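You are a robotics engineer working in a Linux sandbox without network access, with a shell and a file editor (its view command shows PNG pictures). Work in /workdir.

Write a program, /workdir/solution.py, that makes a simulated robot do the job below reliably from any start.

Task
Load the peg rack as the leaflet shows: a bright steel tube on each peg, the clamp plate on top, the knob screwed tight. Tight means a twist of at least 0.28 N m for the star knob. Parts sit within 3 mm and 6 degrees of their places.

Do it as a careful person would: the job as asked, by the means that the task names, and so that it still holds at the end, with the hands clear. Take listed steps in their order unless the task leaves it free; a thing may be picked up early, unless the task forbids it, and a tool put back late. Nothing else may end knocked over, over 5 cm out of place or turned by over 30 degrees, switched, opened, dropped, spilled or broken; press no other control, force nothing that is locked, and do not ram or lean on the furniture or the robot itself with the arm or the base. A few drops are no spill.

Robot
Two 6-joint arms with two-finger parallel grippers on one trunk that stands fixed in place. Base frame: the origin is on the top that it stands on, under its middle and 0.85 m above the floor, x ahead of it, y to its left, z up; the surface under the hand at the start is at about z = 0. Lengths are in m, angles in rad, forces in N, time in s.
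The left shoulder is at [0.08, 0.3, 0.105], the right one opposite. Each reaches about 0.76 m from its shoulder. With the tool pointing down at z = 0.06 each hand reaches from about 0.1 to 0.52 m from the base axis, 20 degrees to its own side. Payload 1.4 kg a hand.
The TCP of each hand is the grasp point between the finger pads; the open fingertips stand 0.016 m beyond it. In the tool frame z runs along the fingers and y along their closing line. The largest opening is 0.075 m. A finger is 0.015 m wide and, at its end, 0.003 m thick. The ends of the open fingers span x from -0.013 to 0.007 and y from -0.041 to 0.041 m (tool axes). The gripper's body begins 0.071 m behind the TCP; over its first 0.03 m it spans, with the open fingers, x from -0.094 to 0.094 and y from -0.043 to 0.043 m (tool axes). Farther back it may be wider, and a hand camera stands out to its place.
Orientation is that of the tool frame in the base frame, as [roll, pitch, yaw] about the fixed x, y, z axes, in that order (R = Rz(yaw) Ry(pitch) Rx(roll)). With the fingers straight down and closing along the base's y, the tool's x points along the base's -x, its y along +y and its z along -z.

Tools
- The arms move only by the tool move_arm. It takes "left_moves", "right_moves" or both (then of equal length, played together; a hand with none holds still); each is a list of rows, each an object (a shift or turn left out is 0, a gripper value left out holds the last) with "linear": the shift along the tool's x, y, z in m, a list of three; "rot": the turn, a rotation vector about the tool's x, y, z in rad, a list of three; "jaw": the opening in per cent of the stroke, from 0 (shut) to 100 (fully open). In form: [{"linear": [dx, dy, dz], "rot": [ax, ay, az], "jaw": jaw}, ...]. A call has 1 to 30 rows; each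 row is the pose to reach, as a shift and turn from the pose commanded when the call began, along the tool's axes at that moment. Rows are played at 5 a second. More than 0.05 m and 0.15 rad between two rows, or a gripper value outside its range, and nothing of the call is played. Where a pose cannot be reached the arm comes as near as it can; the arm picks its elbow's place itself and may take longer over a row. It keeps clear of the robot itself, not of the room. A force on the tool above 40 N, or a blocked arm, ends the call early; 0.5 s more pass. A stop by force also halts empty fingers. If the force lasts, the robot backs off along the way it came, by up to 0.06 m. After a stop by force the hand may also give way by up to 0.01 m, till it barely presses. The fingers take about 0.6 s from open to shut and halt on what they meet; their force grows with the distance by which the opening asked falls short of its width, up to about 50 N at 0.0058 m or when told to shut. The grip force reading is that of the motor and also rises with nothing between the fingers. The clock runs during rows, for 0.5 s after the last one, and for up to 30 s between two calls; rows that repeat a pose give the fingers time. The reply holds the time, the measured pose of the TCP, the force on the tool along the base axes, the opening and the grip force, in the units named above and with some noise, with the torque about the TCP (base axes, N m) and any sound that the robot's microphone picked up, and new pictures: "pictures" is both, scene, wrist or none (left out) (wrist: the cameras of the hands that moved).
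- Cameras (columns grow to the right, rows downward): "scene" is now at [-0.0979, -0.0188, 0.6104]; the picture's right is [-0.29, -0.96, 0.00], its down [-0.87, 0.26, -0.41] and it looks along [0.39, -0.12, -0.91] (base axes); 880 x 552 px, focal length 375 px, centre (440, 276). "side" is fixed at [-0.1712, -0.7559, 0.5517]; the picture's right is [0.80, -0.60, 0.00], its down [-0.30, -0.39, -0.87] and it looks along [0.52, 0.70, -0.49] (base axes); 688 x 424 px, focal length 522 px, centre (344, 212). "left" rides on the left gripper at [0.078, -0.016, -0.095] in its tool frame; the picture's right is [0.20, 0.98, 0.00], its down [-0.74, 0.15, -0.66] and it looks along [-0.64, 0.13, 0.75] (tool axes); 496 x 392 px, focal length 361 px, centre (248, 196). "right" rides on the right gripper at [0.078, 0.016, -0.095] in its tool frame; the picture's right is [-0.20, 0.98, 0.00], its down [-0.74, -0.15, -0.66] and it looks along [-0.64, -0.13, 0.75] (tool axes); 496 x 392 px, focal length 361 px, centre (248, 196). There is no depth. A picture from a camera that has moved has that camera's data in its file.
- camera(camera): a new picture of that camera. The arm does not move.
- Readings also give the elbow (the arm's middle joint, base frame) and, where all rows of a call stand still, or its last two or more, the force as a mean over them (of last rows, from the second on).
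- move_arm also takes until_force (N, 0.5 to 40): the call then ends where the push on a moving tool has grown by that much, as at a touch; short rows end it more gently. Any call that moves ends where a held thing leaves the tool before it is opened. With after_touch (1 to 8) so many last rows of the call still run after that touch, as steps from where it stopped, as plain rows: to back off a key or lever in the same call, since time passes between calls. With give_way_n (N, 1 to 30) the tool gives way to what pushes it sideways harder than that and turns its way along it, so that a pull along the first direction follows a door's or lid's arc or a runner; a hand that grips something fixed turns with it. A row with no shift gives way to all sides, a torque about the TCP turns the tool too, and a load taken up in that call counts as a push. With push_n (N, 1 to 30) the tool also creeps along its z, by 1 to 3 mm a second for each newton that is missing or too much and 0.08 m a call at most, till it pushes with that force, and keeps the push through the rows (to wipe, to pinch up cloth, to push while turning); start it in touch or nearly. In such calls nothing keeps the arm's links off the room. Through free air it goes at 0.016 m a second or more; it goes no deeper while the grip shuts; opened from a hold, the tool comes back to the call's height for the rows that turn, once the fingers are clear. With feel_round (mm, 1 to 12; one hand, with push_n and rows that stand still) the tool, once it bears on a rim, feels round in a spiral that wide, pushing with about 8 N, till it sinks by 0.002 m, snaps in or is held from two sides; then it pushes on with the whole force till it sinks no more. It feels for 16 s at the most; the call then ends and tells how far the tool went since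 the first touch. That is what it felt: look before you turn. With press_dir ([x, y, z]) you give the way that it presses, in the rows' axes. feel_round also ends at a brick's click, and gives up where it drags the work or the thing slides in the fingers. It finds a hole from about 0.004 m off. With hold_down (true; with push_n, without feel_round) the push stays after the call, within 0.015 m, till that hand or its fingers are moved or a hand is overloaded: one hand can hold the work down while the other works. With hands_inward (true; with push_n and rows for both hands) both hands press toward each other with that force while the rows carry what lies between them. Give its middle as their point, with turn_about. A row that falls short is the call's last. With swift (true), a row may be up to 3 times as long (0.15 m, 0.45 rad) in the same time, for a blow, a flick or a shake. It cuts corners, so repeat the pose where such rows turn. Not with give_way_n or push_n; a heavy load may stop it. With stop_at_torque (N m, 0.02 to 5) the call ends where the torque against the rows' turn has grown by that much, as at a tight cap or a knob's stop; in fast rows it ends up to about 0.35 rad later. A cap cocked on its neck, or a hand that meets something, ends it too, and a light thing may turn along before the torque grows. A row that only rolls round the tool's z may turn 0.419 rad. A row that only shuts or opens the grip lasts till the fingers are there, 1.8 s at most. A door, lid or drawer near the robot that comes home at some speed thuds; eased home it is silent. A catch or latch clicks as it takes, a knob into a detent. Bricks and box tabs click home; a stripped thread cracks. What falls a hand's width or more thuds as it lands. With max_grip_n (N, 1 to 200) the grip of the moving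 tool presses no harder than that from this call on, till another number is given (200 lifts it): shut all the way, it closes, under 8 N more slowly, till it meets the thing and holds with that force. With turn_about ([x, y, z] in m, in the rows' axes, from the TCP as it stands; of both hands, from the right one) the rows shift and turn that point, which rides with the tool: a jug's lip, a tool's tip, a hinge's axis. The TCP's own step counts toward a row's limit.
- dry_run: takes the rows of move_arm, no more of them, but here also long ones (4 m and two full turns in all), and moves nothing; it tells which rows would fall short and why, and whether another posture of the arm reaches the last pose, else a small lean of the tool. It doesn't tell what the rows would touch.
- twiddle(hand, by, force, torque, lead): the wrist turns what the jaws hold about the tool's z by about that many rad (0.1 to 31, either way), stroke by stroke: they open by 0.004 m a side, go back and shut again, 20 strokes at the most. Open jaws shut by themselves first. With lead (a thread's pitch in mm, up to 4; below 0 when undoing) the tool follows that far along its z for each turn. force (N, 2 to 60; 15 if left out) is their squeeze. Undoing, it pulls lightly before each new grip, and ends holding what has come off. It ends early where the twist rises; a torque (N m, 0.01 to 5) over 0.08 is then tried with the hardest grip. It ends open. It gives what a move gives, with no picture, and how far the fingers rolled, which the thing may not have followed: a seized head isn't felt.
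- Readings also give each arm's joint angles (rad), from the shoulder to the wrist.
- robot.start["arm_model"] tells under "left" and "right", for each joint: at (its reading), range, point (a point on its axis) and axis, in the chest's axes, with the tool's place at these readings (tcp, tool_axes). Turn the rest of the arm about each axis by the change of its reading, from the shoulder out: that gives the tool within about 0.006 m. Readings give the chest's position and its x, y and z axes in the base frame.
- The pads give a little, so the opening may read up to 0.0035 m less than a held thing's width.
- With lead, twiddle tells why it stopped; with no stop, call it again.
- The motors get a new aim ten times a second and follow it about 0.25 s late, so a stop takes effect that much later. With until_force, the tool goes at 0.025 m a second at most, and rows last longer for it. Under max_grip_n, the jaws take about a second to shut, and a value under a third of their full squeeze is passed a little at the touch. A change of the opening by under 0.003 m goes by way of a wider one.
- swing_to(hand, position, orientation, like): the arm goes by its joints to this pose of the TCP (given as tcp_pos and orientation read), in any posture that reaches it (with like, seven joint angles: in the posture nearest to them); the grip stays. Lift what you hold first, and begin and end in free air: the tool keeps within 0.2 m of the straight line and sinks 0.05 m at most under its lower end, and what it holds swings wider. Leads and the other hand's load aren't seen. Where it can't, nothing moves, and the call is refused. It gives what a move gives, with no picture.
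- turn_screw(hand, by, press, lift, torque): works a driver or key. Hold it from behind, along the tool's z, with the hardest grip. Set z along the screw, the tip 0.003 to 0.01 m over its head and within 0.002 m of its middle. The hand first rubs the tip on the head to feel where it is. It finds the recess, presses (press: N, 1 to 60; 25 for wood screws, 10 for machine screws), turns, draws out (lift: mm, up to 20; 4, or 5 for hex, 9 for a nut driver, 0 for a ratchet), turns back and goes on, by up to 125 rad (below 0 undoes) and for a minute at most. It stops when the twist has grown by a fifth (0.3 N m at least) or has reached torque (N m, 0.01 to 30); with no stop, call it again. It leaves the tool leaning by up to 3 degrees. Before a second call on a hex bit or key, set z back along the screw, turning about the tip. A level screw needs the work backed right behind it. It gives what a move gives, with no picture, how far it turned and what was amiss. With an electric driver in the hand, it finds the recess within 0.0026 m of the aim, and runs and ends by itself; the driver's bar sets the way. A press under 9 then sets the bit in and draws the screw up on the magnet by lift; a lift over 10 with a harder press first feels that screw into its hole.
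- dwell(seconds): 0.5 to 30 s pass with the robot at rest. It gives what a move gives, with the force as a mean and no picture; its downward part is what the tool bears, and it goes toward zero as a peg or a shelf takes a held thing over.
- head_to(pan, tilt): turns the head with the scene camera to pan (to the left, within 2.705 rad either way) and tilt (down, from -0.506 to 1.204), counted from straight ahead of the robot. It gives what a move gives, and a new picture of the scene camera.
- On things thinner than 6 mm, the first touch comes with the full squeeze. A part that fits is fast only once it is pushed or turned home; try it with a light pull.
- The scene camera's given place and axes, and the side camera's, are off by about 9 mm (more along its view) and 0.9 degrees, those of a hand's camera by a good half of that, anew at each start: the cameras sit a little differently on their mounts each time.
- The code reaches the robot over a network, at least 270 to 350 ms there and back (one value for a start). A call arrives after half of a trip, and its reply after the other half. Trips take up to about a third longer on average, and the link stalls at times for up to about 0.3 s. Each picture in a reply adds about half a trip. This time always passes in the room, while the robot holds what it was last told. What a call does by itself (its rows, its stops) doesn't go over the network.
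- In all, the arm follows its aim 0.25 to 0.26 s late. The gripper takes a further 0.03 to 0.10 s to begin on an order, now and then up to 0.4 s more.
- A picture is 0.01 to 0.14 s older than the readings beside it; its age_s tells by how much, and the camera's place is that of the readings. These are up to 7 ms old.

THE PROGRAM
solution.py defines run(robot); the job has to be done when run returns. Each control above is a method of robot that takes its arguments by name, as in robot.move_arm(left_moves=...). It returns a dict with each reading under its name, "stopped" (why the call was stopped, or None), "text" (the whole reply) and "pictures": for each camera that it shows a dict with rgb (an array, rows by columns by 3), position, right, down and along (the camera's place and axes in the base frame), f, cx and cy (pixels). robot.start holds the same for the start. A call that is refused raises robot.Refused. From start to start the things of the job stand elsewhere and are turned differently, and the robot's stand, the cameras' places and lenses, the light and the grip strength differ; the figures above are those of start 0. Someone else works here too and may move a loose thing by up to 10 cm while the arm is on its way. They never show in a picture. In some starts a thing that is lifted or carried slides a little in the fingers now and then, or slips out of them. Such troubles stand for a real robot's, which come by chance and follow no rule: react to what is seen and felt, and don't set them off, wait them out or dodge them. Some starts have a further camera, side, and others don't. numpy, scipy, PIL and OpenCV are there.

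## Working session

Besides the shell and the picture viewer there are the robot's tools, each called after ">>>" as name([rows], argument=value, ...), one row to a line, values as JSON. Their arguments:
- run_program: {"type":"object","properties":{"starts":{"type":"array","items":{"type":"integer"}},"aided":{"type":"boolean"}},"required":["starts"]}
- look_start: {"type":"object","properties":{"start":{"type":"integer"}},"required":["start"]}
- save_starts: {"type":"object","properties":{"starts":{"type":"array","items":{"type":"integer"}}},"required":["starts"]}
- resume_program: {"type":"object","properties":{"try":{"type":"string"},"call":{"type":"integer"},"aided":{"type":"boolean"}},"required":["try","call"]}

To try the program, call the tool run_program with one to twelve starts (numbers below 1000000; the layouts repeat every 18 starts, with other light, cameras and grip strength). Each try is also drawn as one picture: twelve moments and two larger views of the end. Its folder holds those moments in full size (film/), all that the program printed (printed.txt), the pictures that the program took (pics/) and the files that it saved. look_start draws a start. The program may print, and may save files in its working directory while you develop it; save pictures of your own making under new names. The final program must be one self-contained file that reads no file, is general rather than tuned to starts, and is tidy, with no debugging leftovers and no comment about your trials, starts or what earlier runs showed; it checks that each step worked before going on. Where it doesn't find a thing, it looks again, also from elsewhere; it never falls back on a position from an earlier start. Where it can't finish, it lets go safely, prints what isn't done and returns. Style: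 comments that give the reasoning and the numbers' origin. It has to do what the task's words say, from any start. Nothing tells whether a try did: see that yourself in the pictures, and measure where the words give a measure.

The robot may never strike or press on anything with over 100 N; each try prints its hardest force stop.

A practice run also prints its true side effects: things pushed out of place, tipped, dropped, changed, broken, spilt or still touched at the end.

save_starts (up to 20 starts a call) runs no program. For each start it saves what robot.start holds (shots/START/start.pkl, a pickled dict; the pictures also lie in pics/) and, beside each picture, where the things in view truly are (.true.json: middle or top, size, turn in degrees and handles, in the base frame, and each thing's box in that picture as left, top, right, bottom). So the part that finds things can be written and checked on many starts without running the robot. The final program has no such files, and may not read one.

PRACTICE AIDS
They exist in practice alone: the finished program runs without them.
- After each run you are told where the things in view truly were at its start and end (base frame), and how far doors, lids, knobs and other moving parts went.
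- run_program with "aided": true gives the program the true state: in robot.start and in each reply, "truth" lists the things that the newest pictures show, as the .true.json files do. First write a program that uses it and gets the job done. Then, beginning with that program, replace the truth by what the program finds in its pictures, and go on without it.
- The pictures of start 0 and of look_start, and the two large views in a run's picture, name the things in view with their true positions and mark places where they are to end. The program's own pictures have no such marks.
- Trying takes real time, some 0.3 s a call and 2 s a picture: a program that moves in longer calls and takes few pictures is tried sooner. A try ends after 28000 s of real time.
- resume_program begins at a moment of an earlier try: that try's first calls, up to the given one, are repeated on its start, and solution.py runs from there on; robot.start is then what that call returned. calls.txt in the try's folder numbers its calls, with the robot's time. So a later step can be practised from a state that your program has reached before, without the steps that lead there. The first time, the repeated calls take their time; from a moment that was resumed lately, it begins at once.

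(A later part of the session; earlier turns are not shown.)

View /workdir/v/a.png

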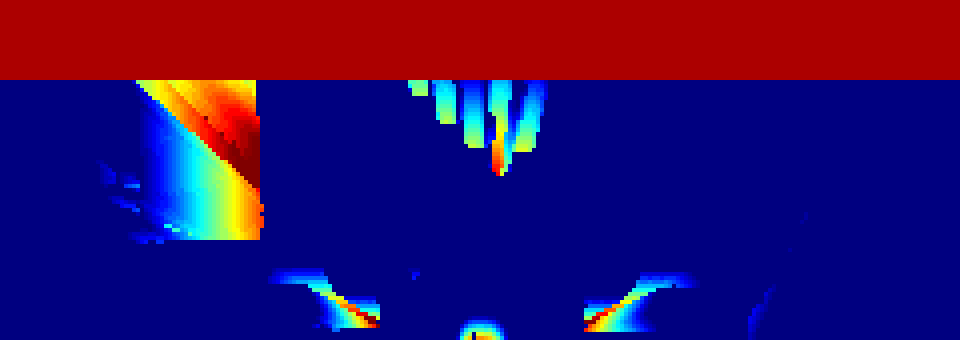

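```bash
cd /workdir && ls && wc -l src/*.py dev/*.py && cat src/a_geom.py src/b_shapes.py
```

```text
__pycache__
dev
pics
runs
shots
solution.py
src
start0
v
    72 src/a_geom.py
   199 src/b_shapes.py
   177 src/c_view.py
   187 src/d_bench.py
   223 src/e_arm.py
   176 src/f_plan.py
   325 src/g_job.py
    82 dev/base0.py
    48 dev/cal1.py
    55 dev/cal2.py
    34 dev/cal3.py
    60 dev/cal4.py
    63 dev/cal5.py
    59 dev/dbg.py
    25 dev/err1.py
    25 dev/err2.py
    38 dev/err3.py
    39 dev/ex1.py
    57 dev/ex2.py
    46 dev/ex3.py
    19 dev/kin.py
    30 dev/mock.py
    12 dev/mont.py
     9 dev/summ.py
    17 dev/t1.py
    19 dev/t2.py
     3 dev/util.py
   129 dev/vis0.py
  2228 total
"""Load the peg rack: a bright tube on each peg, the clamp plate on top, the star knob tight.

The head camera finds the things. The hand cameras then measure each part just before it is
gripped, and measure part and rack in one picture just before they are joined. Every view of the
rack also calibrates the arm, whose readings are some millimetres and degrees off. Each round
begins with a new look at the bench, so a part that was moved, missed or dropped is simply taken
again from where it then lies.

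Lengths are in metres and angles in radians. A pose is a 4 x 4 matrix in the base frame.
"""
import cv2
import numpy as np
from numpy.linalg import inv, norm
from scipy.ndimage import distance_transform_edt, gaussian_filter1d, map_coordinates
from scipy.spatial.transform import Rotation

MM = 0.001
X, Y, Z = range(3)


class Setback(Exception):
    """A step did not work; the round is given up and the bench is looked at anew."""


# ---------------------------------------------------------------------------------- geometry

def shift(x=0.0, y=0.0, z=0.0):
    """A translation, or a stack of them."""
    T = np.tile(np.eye(4), np.broadcast(x, y, z).shape + (1, 1))
    T[..., X, 3], T[..., Y, 3], T[..., Z, 3] = x, y, z
    return T


def turn(axis, angle):
    """A rotation about a coordinate axis, or a stack of them."""
    T = np.tile(np.eye(4), np.shape(angle) + (1, 1))
    i, j = (axis + 1) % 3, (axis + 2) % 3
    T[..., i, i] = T[..., j, j] = np.cos(angle)
    T[..., j, i], T[..., i, j] = np.sin(angle), -np.sin(angle)
    return T


def pose(position, rotation):
    T = shift(*position)
    T[:3, :3] = rotation
    return T


def nudge(x):
    """The pose given by a shift and a rotation vector."""
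    return pose(x[:3], Rotation.from_rotvec(x[3:6]).as_matrix())


def change(A, B):
    """Shift and rotation vector that lead from pose A to pose B, in the axes of A."""
    D = inv(A) @ B
    return np.r_[D[:3, 3], Rotation.from_matrix(D[:3, :3]).as_rotvec()]


def apply(T, points):
    return points @ np.swapaxes(T[..., :3, :3], -1, -2) + T[..., None, :3, 3]


def around(count):
    """Unit vectors evenly spread round a circle."""
    angles = np.arange(count) * 2 * np.pi / count
    return np.c_[np.cos(angles), np.sin(angles)]


DOWN = turn(Y, np.pi)


# ------------------------------------------------------------------------ shapes of the things

# What sets the inner side of an edge off from the outer one, as weights of red, green and blue.
ANY, BRIGHT, DARK, BLUE, RED, GREEN, ON_GREEN = range(7)
CUES = np.array([(0, 0, 0), (.5, .5, .5), (-.5, -.5, -.5), (-1, 0, 1), (1, -.5, -.5),
                 (-1, 2, -1), (1, -2, 1)], np.float32)
NEAR, FAR = 1, -1   # an edge that counts only where it faces the camera, or faces away from it


class Shape:
    """The edges that a thing shows in a picture. It is built in mm, with its axis along z."""

    def __init__(self, middle=0.0, outline_only=False):
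        self.middle, self.outline_only = middle, outline_only
        self.solids = np.zeros((0, 5))   # cylinders that hide edges: x, y, radius, from z, to z
        self.walls = np.zeros((0, 6))    # points on cylinder flanks: x, y, z, radius, side, cue
        self.marks = np.zeros((0, 11))   # fixed edge points: place, tangent, outward, facing, cue

    def solid(self, radius, low, high, at=(0, 0)):
        row = np.array([*at, radius, low - self.middle, high - self.middle]) * MM
        self.solids = np.vstack([self.solids, row])

    def wall(self, radius, low, high, cue, count, at=(0, 0)):
        for z in np.linspace(low, high, 2 * count + 1)[1::2] - self.middle:
            rows = [[*np.array([*at, z, radius]) * MM, side, cue] for side in (-1, 1)]
            self.walls = np.vstack([self.walls, rows])

    def mark(self, place, z, outward, cue, facing=0):
        row = [*np.array([*place, z - self.middle]) * MM, -outward[1], outward[0], 0,
               *outward, 0, facing, cue]
        self.marks = np.vstack([self.marks, row])

    def ring(self, radius, z, cue, count, at=(0, 0), facing=0):
        for outward in around(count):
            self.mark(at + radius * outward, z, outward, cue, facing)

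    def edges(self, eye):
        """Edge points, tangents, outward directions and cues as seen from the point eye."""
        marks, walls = self.marks, self.walls
        away = eye[:2] - walls[:, :2]
        ratio = walls[:, 3] / (norm(away, axis=1) + 1e-9)
        angle = np.arctan2(away[:, 1], away[:, 0]) + walls[:, 4] * np.arccos(np.minimum(ratio, 1))
        flank = np.c_[np.cos(angle), np.sin(angle), 0 * angle]
        points = np.r_[marks[:, :3], walls[:, :3] + walls[:, 3:4] * flank]
        tangents = np.r_[marks[:, 3:6], np.tile([0, 0, 1.0], (len(walls), 1))]
        outward = np.r_[marks[:, 6:9], flank]
        facing = np.sum((eye - marks[:, :3]) * marks[:, 6:9], 1)
        shown = np.r_[marks[:, 9] * facing >= 0, ratio < 0.77]
        return points, tangents, outward, np.r_[marks[:, 10], walls[:, 5]].astype(int), shown

    def hides(self, eye, points, slack=0.3 * MM):
        """Whether the line of sight from eye to each point runs through one of the solids."""
        solids, ray = self.solids, (points - eye)[:, None]
        start = eye[:2] - solids[:, :2]
        a = ray[..., X] ** 2 + ray[..., Y] ** 2 + 1e-12
        b = ray[..., X] * start[:, X] + ray[..., Y] * start[:, Y]
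        square = b * b - a * ((start ** 2).sum(1) - (solids[:, 2] - slack) ** 2)
        root, rise = np.sqrt(np.maximum(square, 0)), ray[..., Z] + 1e-12
        low, high = (solids[:, 3] + slack - eye[Z]) / rise, (solids[:, 4] - slack - eye[Z]) / rise
        enter = np.maximum(np.maximum((-b - root) / a, np.minimum(low, high)), 0)
        leave = np.minimum(np.minimum((-b + root) / a, np.maximum(low, high)), 1)
        return ((square > 0) & (enter < leave)).any(1)


# The sizes below are those of the kit, measured by fitting these shapes to close pictures.
BOARD_HALF, BOARD_TOP = np.array([0.31, 0.08]), 0.012
PEGS = 50 * around(6)                                   # mm; the plate's pads lie on the same circle
DISC_TOP, PEG_TOP, STUD_TOP = 0.010, 0.034, 0.114       # above the rack's foot


def board_shape():
    shape = Shape()
    for k, outward in enumerate(around(4)):
        along = np.array([-outward[1], outward[0]])
        for t in np.linspace(-0.9, 0.9, 50 if k % 2 else 16):
            place = (outward + t * along) * BOARD_HALF / MM
            shape.mark(place, 0, outward, GREEN, FAR)
            shape.mark(place, -5, outward, GREEN, NEAR)   # the side face fades to black
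    return shape


def rack_shape():
    shape = Shape()
    shape.solid(71.5, 0, 9.5)
    shape.ring(72, 8.6, ON_GREEN, 90, facing=FAR)
    shape.ring(71.8, 1.3, ON_GREEN, 90, facing=NEAR)
    for peg in PEGS:
        shape.solid(11.25, 10, 31.2, peg)
        shape.solid(8.2, 30, 34, peg)
        shape.ring(11.25, 11, BLUE, 20, peg, NEAR)
        shape.wall(11.25, 12, 31, BLUE, 4, peg)
        shape.ring(11.25, 31.2, BLUE, 20, peg, FAR)
        shape.ring(8.2, 34, ANY, 16, peg, NEAR)
    shape.solid(7, 9, 70)
    shape.wall(7, 12, 70, ANY, 12)
    shape.ring(7, 70, ANY, 12, facing=NEAR)
    shape.solid(5, 70, 112)
    shape.wall(5, 78, 111, ANY, 12)
    shape.ring(4, 114, ANY, 14, facing=NEAR)
    shape.ring(5, 113, ANY, 14, facing=FAR)
    return shape


def tube_shape():
    shape = Shape(middle=30)
    shape.solid(15.5, 0, 60)
    shape.wall(15.5, 0, 60, ANY, 16)
    for z in (0, 60):
        shape.ring(15.5, z, ANY, 32)
        shape.ring(11.8, z, DARK, 32)
    return shape


def plate_shape():
    shape = Shape(middle=19)
    shape.solid(16, 10, 38)
    shape.wall(16, 17, 38, ANY, 4)
    shape.ring(16, 38, ANY, 36)
    shape.ring(5.4, 38, DARK, 20)
    for pad, along in zip(PEGS, around(6)):
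        shape.solid(15.5, 10, 16, pad)
        shape.ring(15.5, 16, ANY, 28, pad)
        for reach in (21, 31):
            shape.solid(7, 10, 15.7, reach * along)
        for reach in np.linspace(18, 33, 5):
            for side in (-1, 1):
                outward = side * np.array([-along[1], along[0]])
                shape.mark(reach * along + 7.1 * outward, 15.7, outward, BRIGHT)
    return shape


def knob_shape():
    # Red on red shows no edge, so only the outline counts, and the dark mouth of the thread.
    shape = Shape(middle=16, outline_only=True)
    shape.solid(13.8, 0, 18)
    shape.wall(13.8, 1, 15, RED, 6)
    shape.ring(13.8, 0, RED, 30)
    shape.ring(5.2, 0, DARK, 12)
    shape.solid(18.5, 18.3, 30.5)
    for k, lobe in enumerate(16.1 * around(7)):
        shape.solid(7, 18.3, 30.5, lobe)
        shape.wall(7, 19, 30, RED, 5, lobe)
        for angle in k * 2 * np.pi / 7 + np.linspace(-0.7, 0.7, 5):
            outward = np.array([np.cos(angle), np.sin(angle)])
            for z in (18.3, 30.5):
                shape.mark(lobe + 7 * outward, z, outward, RED)
    return shape


def resting(height, lean=0.0, headings=(0,), spins=(0,)):
    """Poses in which a part can rest: its middle so high over the ground, its axis so leaning."""
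    return [shift(z=height) @ turn(Z, heading) @ turn(Y, lean) @ turn(Z, spin)
            for heading in headings for spin in spins]


class Kind:
    """One kind of thing: how it looks, the room that it takes, how it rests and is gripped.

    bulk: cylinders round it, in mm from its foot. grip: the point of its axis, over its middle,
    that goes between the fingers, beyond the TCP by beyond, and lower by slant for each radian
    of tilt. tilts: the angles, in degrees, that the fingers may make with its axis.
    """

    def __init__(self, name, shape, bulk, height=0.0, width=0.0, rests=(),
                 grip=0.0, beyond=0.0, slant=0.0, tilts=()):
        self.name, self.shape, self.height, self.width, self.rests = name, shape, height, width, rests
        self.grip, self.beyond, self.slant, self.tilts = grip, beyond, slant, tilts
        self.tries = 8 if name=='star knob' else 3
        self.bulk = np.array(bulk) * MM - [0, 0, 0, height / 2, height / 2]


COMPASS = np.arange(24) * np.pi / 12
BOARD = board_shape()
RACK = Kind("peg rack", rack_shape(),
            [(0, 0, 72, 0, 10), (0, 0, 6, 0, 114)] + [(*peg, 11.3, 0, 34) for peg in PEGS])
TUBE = Kind("tube", tube_shape(), [(0, 0, 15.5, 0, 60)], 0.060, 0.031,
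            resting(0.030) + resting(0.0155, np.pi / 2, COMPASS[:12]),
            grip=0.018, beyond=0.005, slant=0.003, tilts=(-55, -45, -35, -18, 0, 18, 35, 45, 55))
PLATE = Kind("clamp plate", plate_shape(), [(0, 0, 16, 0, 38), (0, 0, 65.5, 0, 16)], 0.038, 0.032,
             resting(0.019, spins=np.arange(8) * np.pi / 24),
             grip=0.011, beyond=0.005, tilts=(-24, -12, 0, 12, 24))
# The knob stands on its stem or its head, leans on both, or lies on two of its lobes.
KNOB = Kind("star knob", knob_shape(), [(0, 0, 14, 0, 16), (0, 0, 22, 16, 32)], 0.032, 0.044,
            resting(0.016, spins=np.arange(4) * np.pi / 14)
            + resting(0.019, 1.12, COMPASS, [np.pi / 7])
            + resting(0.021, np.pi / 2, COMPASS, [np.pi / 7])
            + resting(0.016, np.pi, spins=np.arange(4) * np.pi / 14),
            grip=0.008, beyond=0.002, tilts=(-55, -45, -35, -20, 0, 20, 35, 45, 55))


class Thing:
    def __init__(self, kind, T):
        self.kind, self.T = kind, T

    @property
    def place(self):
        return self.T[:3, 3]
```

```bash
cd /workdir && cat src/c_view.py src/d_bench.py
```

```text
# ---------------------------------------------------------------------------------- pictures

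TABLE_LEVEL = 160.0   # pictures are scaled so that the bare table is a neutral grey of this level
MARGIN = 160          # pixels of blank round the edge fields, over twice the widest search


class Edges:
    """The points of some shapes' edges that a picture should show."""

    def __init__(self, rows):
        self.points, self.pixels, self.normals, self.cues, self.body = map(np.concatenate, zip(*rows))


class View:
    """A picture, with the pose of its camera."""

    def __init__(self, picture):
        image = picture["rgb"].astype(np.float32)
        sample = image[::4, ::4].reshape(-1, 3)
        low, high = sample.min(1), sample.max(1)
        greenish = sample[:, 1] > 1.03 * np.maximum(sample[:, 0], sample[:, 2])
        table = sample[(high < 245) & (low > 70) & (low > 0.62 * high) & ~greenish]
        self.image = image * np.float32(TABLE_LEVEL / np.median(table, 0) if len(table) > 50 else 1)
        self.focal = picture["f"]
        self.centre = np.array([picture["cx"], picture["cy"]]) - 0.5   # array indices are pixel middles
        U, _, V = np.linalg.svd(np.array([picture["right"], picture["down"], picture["along"]]).T)
        self.pose = pose(picture["position"], U @ V)
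        self.free = np.ones(image.shape[:2], bool)
        self.fields = {}

    def pixels(self, points):
        """Where points, given in the camera's frame, lie in the picture."""
        return points[..., :2] / np.maximum(points[..., 2:], 1e-3) * self.focal + self.centre

    def project(self, points):
        return self.pixels(apply(inv(self.pose), points))

    def ground(self, pixels, z):
        """Where the rays through pixels meet the level z."""
        flat = (pixels - self.centre) / self.focal
        rays = flat @ self.pose[:3, :2].T + self.pose[:3, Z]
        return self.pose[:3, 3] + rays * (z - self.pose[Z, 3]) / np.minimum(rays[..., 2:], -1e-3)

    def lookup(self, array, pixels):
        rows, columns = self.free.shape
        return array[np.clip(pixels[..., 1] + 0.5, 0, rows - 1).astype(int),
                     np.clip(pixels[..., 0] + 0.5, 0, columns - 1).astype(int)]

    def shows(self, pixels):
        inside = (pixels > 2) & (pixels < np.array(self.free.shape[::-1]) - 3)
        return inside[..., 0] & inside[..., 1] & self.lookup(self.free, pixels)

    def cover(self, hulls, grow):
        """A mask of the convex hulls of sets of pixels, grown by so many pixels."""
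        mask = np.zeros(self.free.shape, np.uint8)
        for hull in hulls:
            cv2.fillConvexPoly(mask, cv2.convexHull(np.clip(hull, -5000, 5000).round().astype(np.int32)), 1)
        return cv2.dilate(mask, np.ones((2 * grow + 1,) * 2, np.uint8)) > 0

    def silhouette(self, thing, grow):
        circle = around(12)
        hulls = [np.concatenate([np.c_[(x, y) + radius * circle, [z] * 12] for z in (low, high)])
                 for x, y, radius, low, high in thing.kind.bulk]
        return self.cover([self.project(apply(thing.T, hull)) for hull in hulls], grow)

    def edges(self, shapes, poses, clip=True):
        """The edges in sight of shapes at these poses in the camera's frame."""
        rows, back = [], [inv(T) for T in poses]
        for k, (shape, T) in enumerate(zip(shapes, poses)):
            eye = back[k][:3, 3]
            points, tangents, outward, cues, shown = shape.edges(eye)
            across = np.cross(points - eye, tangents)
            across *= np.sign(np.sum(across * outward, 1, keepdims=True))
            across /= norm(across, axis=1, keepdims=True) + 1e-12
            if shape.outline_only:
                shown &= (cues == DARK) | ~shape.hides(eye, 2 * (points + 0.4 * MM * across) - eye)
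            seen = apply(T, points)
            pixels = self.pixels(seen)
            if clip:
                shown &= self.shows(pixels)
            for other, B in zip(shapes, back):
                shown[shown] = ~other.hides(B[:3, 3], apply(B, seen[shown]))
            normals = (across @ T[:3, :3].T)[:, :2]
            normals /= norm(normals, axis=1, keepdims=True) + 1e-12
            rows.append([a[shown] for a in (points, pixels, normals, cues, np.full(len(cues), k))])
        return Edges(rows)

    def hide(self, mask):
        self.free = self.free & ~mask
        for field in self.fields.values():
            field[MARGIN:-MARGIN, MARGIN:-MARGIN][mask] = 0

    def field(self, cue, blur):
        """Each pixel's edge direction as a complex number, short where the edge is faint."""
        if (cue, blur) not in self.fields:
            smooth = cv2.GaussianBlur(self.image, (0, 0), 0.8 * blur)
            slope = np.gradient(smooth, axis=1) + 1j * np.gradient(smooth, axis=0)
            faint = 3.0 / blur   # grey levels a pixel, well over the cameras' grain
            if cue == ANY:       # squaring drops the sign
                value = (slope ** 2).mean(2) / ((abs(slope) ** 2).mean(2) + faint ** 2)
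            else:
                slope = slope @ CUES[cue]
                value = -slope / np.hypot(abs(slope), 2 * faint)
            self.fields[cue, blur] = np.pad(value * self.free, MARGIN).astype(np.complex64)
        return self.fields[cue, blur]

    def slide(self, edges, reach, blur):
        """The shift within reach pixels at which the picture bears the edges out best, and how
        well it does: 1 at best, about 0 by chance."""
        steps = np.arange(-int(reach / blur), int(reach / blur) + 1) * blur
        shifts = np.stack(np.meshgrid(steps, steps), -1).reshape(-1, 2)
        size = np.array(self.free.shape[::-1])
        stride = np.array([1, size[0] + 2 * MARGIN])
        index = (np.clip(edges.pixels, -MARGIN / 2, size + MARGIN / 2) + MARGIN + 0.5).astype(int) @ stride
        scores = np.zeros(len(shifts))
        for cue in np.unique(edges.cues):
            mine = edges.cues == cue
            wanted = (edges.normals[mine] @ [1, -1j]) ** (2 if cue == ANY else 1)
            seen = self.field(cue, blur).take((shifts @ stride)[:, None] + index[mine])
            scores += (seen @ wanted.astype(np.complex64)).real
        return shifts[scores.argmax()], scores.max() / max(len(index), 1)

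    def match(self, edges, reach):
        """How far along its normal each edge point's best edge lies, and a weight for that."""
        half = int(2.5 * reach + 3)
        steps, normals = np.arange(-half, half + 0.1, 0.5), edges.normals
        profile = 0
        for side in (-1, 0, 1):
            start = edges.pixels + side * normals[:, ::-1] * [1, -1]
            grid = (start[:, None] + normals[:, None] * steps[:, None]).astype(np.float32)
            profile = profile + cv2.remap(self.image, grid, None, cv2.INTER_LINEAR,
                                          borderMode=cv2.BORDER_REPLICATE) / 3
        slope = -2 * gaussian_filter1d(profile, 1.2, axis=1, order=1, mode="nearest")
        strength = np.where((edges.cues == ANY)[:, None], norm(slope, axis=2),
                            np.einsum("nsc,nc->ns", slope, CUES[edges.cues]))
        a, b, c = strength[:, :-2], strength[:, 1:-1], strength[:, 2:]
        weight = ((b > a) & (b >= c) & (b > 2.5)) * b / (abs(b) + 12)
        best = np.argmax(weight * np.exp(-0.5 * (steps[1:-1] / reach) ** 2), 1)
        a, b, c, weight = (array[np.arange(len(best)), best] for array in (a, b, c, weight))
        peak = np.clip((a - c) / np.minimum(a - 2 * b + c, -1e-6), -1, 1)
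        return steps[best + 1] + 0.25 * peak, weight

    def fit(self, shapes, poses, prior, start=None, reaches=(4, 3, 2, 1.5, 1, 1)):
        """Robust least squares for the x with which shapes at poses(x) lie on the picture's edges.

        prior is the covariance of x about zero. Returns x, its covariance, and for each shape
        how many edge points were borne out to a pixel and what share of those in sight that is.
        """
        stiff = inv(prior)
        x = np.zeros(len(prior)) if start is None else np.array(start, float)
        for reach in reaches:
            edges = self.edges(shapes, poses(x))
            if len(edges.cues) < 8:
                return x, prior, np.zeros(len(shapes)), np.zeros(len(shapes))

            def along(x):
                T = np.array(poses(x))[edges.body]
                return np.sum(self.pixels(apply(T, edges.points[:, None])[:, 0]) * edges.normals, 1)

            offset, weight = self.match(edges, reach)
            J = (np.array([along(x + step) for step in 1e-5 * np.eye(len(x))]) - along(x)).T / 1e-5
            step = np.zeros(len(x))
            for scale in reach * np.array([1, 0.7, 0.5, 0.5]):
                JW = J.T * weight / (1 + ((offset - J @ step) / scale) ** 2) ** 2
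                step = np.linalg.solve(JW @ J + stiff, JW @ offset - stiff @ x)
            x = x + step
        good = (weight > 0.2) & (abs(offset - J @ step) < 1)
        count = np.bincount(edges.body, good, len(shapes))
        share = count / np.maximum(np.bincount(edges.body, None, len(shapes)), 1)
        return x, inv(JW @ J + stiff), count, share


def spread(*sigmas):
    """The covariance of independent errors of these sizes."""
    return np.diag(np.hstack(sigmas) ** 2.0)


# --------------------------------------------------------------------------------- the bench

class Bench:
    """What is known of the things on the bench, and how they are found in pictures."""

    def __init__(self):
        self.board = self.rack = None
        self.loose, self.mounted = [], []
        self.distance = None

    def level(self, place):
        """The height of the ground at places: that of the kit's board, or the table's."""
        local = (np.asarray(place)[..., :2] - self.board[:2, 3]) @ self.board[:2, :2]
        return np.where((abs(local) < BOARD_HALF).all(-1), BOARD_TOP, 0.0)

    def find_kit(self, view):
        """Finds the board and the rack on it. Returns how the camera truly sits, or None."""
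        red, green, blue = np.moveaxis(cv2.blur(view.image, (3, 3)), 2, 0)
        rows, columns = np.nonzero((green > 1.25 * red) & (green > 1.15 * blue) & (green > 35))
        board = view.ground(np.c_[columns, rows], BOARD_TOP)[:, :2]
        board = board[within_reach(board)]
        if len(board) < 3000:
            return None
        board = board[norm(board - np.median(board, 0), axis=1) < 0.45]
        axis = np.linalg.eigh(np.cov(board.T))[1][:, 1]
        heading = turn(Z, np.arctan2(axis[1], axis[0]))
        rows, columns = np.nonzero((blue > 1.6 * red) & (blue > 1.2 * green) & (blue > 70))
        pegs = view.ground(np.c_[columns, rows], BOARD_TOP + PEG_TOP - 0.008)[:, :2]
        pegs = pegs[(abs((pegs - board.mean(0)) @ heading[:2, :2]) < [0.2, 0.08]).all(1)]
        if len(pegs) < 100:
            return None
        kit = shift(*np.median(pegs, 0), BOARD_TOP) @ heading
        middle = view.project(kit[None, :3, 3])
        slid, _ = view.slide(view.edges([RACK.shape], [inv(view.pose) @ kit]), 30, 1)
        kit[:3, 3] = view.ground(middle + slid, BOARD_TOP)

        def flat(x):
            return shift(*x[:2]) @ turn(Z, x[2])

        def poses(x):
            board = inv(view.pose @ nudge(x[:6])) @ kit @ flat(x[6:9])
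            return [board, board @ flat(x[9:])]

        # The camera is off by 9 mm and 0.9 degrees; the rack sits square in the board's middle.
        prior = spread([0.007, 0.007, 0.012], [0.012] * 3, [0.03, 0.03, 0.1], [0.002, 0.002, 0.02])
        x, _, _, share = view.fit([BOARD, RACK.shape], poses, prior, reaches=(10, 7, 5, 3, 2, 1.5, 1, 1))
        if share.min() < 0.4:
            return None
        self.board = kit @ flat(x[6:9])
        self.rack = Thing(RACK, self.board @ flat(x[9:]))
        return nudge(x[:6])

    def refine(self, view, thing, others=(), slack=0.001, reaches=(3, 2, 1.5, 1, 1)):
        """Fits a resting thing to the picture. Returns its new pose and the share borne out."""
        kind, (x, y, z), back = thing.kind, thing.place, inv(view.pose)
        standing = abs(thing.T[Z, Z]) > 0.95
        # A standing tube or knob is plumb. The plate may lie askew over the edge of the board,
        # and so may whatever has fallen over.
        lean = 0.01 if standing and kind is not PLATE else 0.1
        prior = spread([0.01, 0.01, slack if lean < 0.1 else slack + 0.003], [lean, lean, 0.3], 0.5)

        def moved(v):
            return shift(x, y, z) @ nudge(v) @ shift(-x, -y, -z) @ thing.T @ turn(Z, v[6])

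        shapes = [kind.shape] + [screen(other) for other in others]
        v, _, _, share = view.fit(shapes, lambda v: [back @ moved(v)] + [back @ other.T for other in others],
                                  prior, reaches=reaches)
        return moved(v), share[0]

    def spot(self, view, kind, seeds, reach, blur):
        """Tries the kind's resting poses round seed pixels. Returns the things that might be
        there, the likeliest first."""
        back, found = inv(view.pose), []

        def set_down(rest, pixel):
            level = self.level(view.ground(pixel, rest[Z, 3] + BOARD_TOP / 2))
            return shift(*view.ground(pixel, rest[Z, 3] + level)[:2], level) @ rest

        for seed in seeds:
            for rest in kind.rests:
                edges = view.edges([kind.shape], [back @ set_down(rest, seed)], clip=False)
                slid, score = view.slide(edges, reach, blur)
                if score > 0.25:
                    found.append((score, Thing(kind, set_down(rest, seed + slid))))
        return [thing for _, thing in sorted(found, key=lambda entry: -entry[0])]

    def pick_out(self, view, candidates, count, blur, slack):
        """Takes the best borne out of the candidates, one by one. What a thing covers is then
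        hidden, so that no edge is explained twice."""
        tried, kept = [], []
        for thing in candidates:
            twins = sum(norm(thing.place - place) < 0.02 for place, _ in tried)
            if twins < thing.kind.tries and len(tried) < (count + 3) * thing.kind.tries and looks_right(view, thing):
                place = thing.place.copy()
                thing.T, _ = self.refine(view, thing, slack=slack, reaches=blur * np.array([2, 1.5, 1]))
                tried.append((place, thing))
        left = [thing for _, thing in tried if looks_right(view, thing)]
        while left and len(kept) < count:
            scores = [view.slide(view.edges([thing.kind.shape], [inv(view.pose) @ thing.T], clip=False), 0, blur)[1]
                      for thing in left]
            thing = left.pop(int(np.argmax(scores)))
            thing.score = max(scores)
            if thing.score < LIKELY:
                break
            kept.append(thing)
            view.hide(view.silhouette(thing, 0))
            left = [other for other in left if norm(other.place - thing.place) > 0.025]
        return kept

    def search(self, view, kind, count, wanted):
        """Looks for up to count things of a kind, wherever wanted(places) holds."""
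        # Blur by the scale of the picture, so that a tube is about 20 blurred pixels wide.
        distance = norm(view.ground(view.centre, 0) - view.pose[:3, 3])
        blur = int(np.clip(round(view.focal * TUBE.width / distance / 20), 1, 3))
        reach = (20 if kind is PLATE else 10) * blur
        if kind is KNOB:
            _, _, sizes, seeds = cv2.connectedComponentsWithStats((is_red(view.image) & view.free).astype(np.uint8))
            seeds = seeds[1:][sizes[1:, cv2.CC_STAT_AREA] > 60 * blur ** 2]
        else:
            rows, columns = view.free.shape
            seeds = np.mgrid[reach:columns:2 * reach, reach:rows:2 * reach].reshape(2, -1).T.astype(float)
            edgy = abs(view.field(ANY, blur)[MARGIN:-MARGIN, MARGIN:-MARGIN]) > 0.5
            bright = view.image.min(2) > 0.7 * TABLE_LEVEL
            busy = cv2.blur((edgy & bright).astype(np.float32), (2 * reach + 9,) * 2)
            seeds = seeds[view.lookup(busy, seeds) > 0.03]
        seeds = seeds[wanted(view.ground(seeds, 0.025))]
        return self.pick_out(view, self.spot(view, kind, seeds, reach, blur), count, blur, 0.002)

    def map_clutter(self, view):
        """Maps what else stands about: all that is dark or coloured and no part of the kit.

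        Things stand on the table, so a spot is taken up to the height to which the plumb line
        over it keeps within such pixels. That includes what lies hidden behind them.
        """
        red, green, blue = np.moveaxis(cv2.blur(view.image, (3, 3)), 2, 0)
        known = np.any([view.silhouette(thing, 2) for thing in [self.rack] + self.mounted + self.loose], 0)
        board = (green > 1.15 * red) & (green > 1.1 * blue) & (green > 25)
        odd = (((green < 0.45 * TABLE_LEVEL) | (red > 1.4 * green)) & ~board & ~known).astype(np.uint8)
        odd = cv2.morphologyEx(cv2.morphologyEx(odd, cv2.MORPH_CLOSE, np.ones((3, 3))), cv2.MORPH_OPEN, np.ones((7, 7)))
        outlines = cv2.findContours(odd, cv2.RETR_EXTERNAL, cv2.CHAIN_APPROX_SIMPLE)[0]
        odd = cv2.drawContours(odd, outlines, -1, 1, -1) > 0
        pixels = view.project(CELLS.reshape(-1, 3)).reshape(CELLS.shape[:3] + (2,))
        inside = ((pixels > 0) & (pixels < view.free.shape[::-1])).all(-1)
        taken = np.logical_and.accumulate(view.lookup(odd | known, pixels) & inside, 2)
        taken &= view.lookup(odd, pixels[:, :, :1])
        # The leaflet, too pale to be mapped so, stands 0.3 m behind the rack; no part lies that far.
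        taken |= (CELLS[..., X] > self.rack.place[X] + 0.3) & (CELLS[..., Z] < 0.27)
        self.taken = taken  #D
        self.distance = CELL * np.where(taken, 0.5 - distance_transform_edt(taken), distance_transform_edt(~taken) - 0.5)


LIKELY = 0.25


def is_red(image):
    """The knob's bright red; the fixture board beside the kit is a much darker one."""
    return (image[..., 0] > 1.9 * image[..., 1:].max(-1)) & (image[..., 0] > 0.5 * TABLE_LEVEL)


def looks_right(view, thing):
    """Whether the picture shows the thing's colour where it would be: red, or bright steel."""
    inside = cv2.erode(view.silhouette(thing, 0).astype(np.uint8), np.ones((3, 3), np.uint8)) > 0
    colours = view.image[inside & view.free]
    if len(colours) < 30:
        return False
    if thing.kind is KNOB:
        return is_red(colours).mean() > 0.4
    return np.percentile(colours.min(1), 85) > 0.8 * TABLE_LEVEL


def screen(thing):
    """A shape that hides what the thing hides, with no edges of its own."""
    shape = Shape()
    shape.solids = thing.kind.shape.solids
    return shape


def within_reach(places):
    """Whether places lie before the robot, where one of its hands might get to them."""
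    x, y = places[..., X], abs(places[..., Y])
    return (x > 0.02) & (np.hypot(x - 0.06, y - 0.3) < 0.66)


CELL = 0.008
CELLS = np.moveaxis(np.mgrid[0:0.68:CELL, -0.96:0.96:CELL, 0:0.32:CELL], 0, -1)
```

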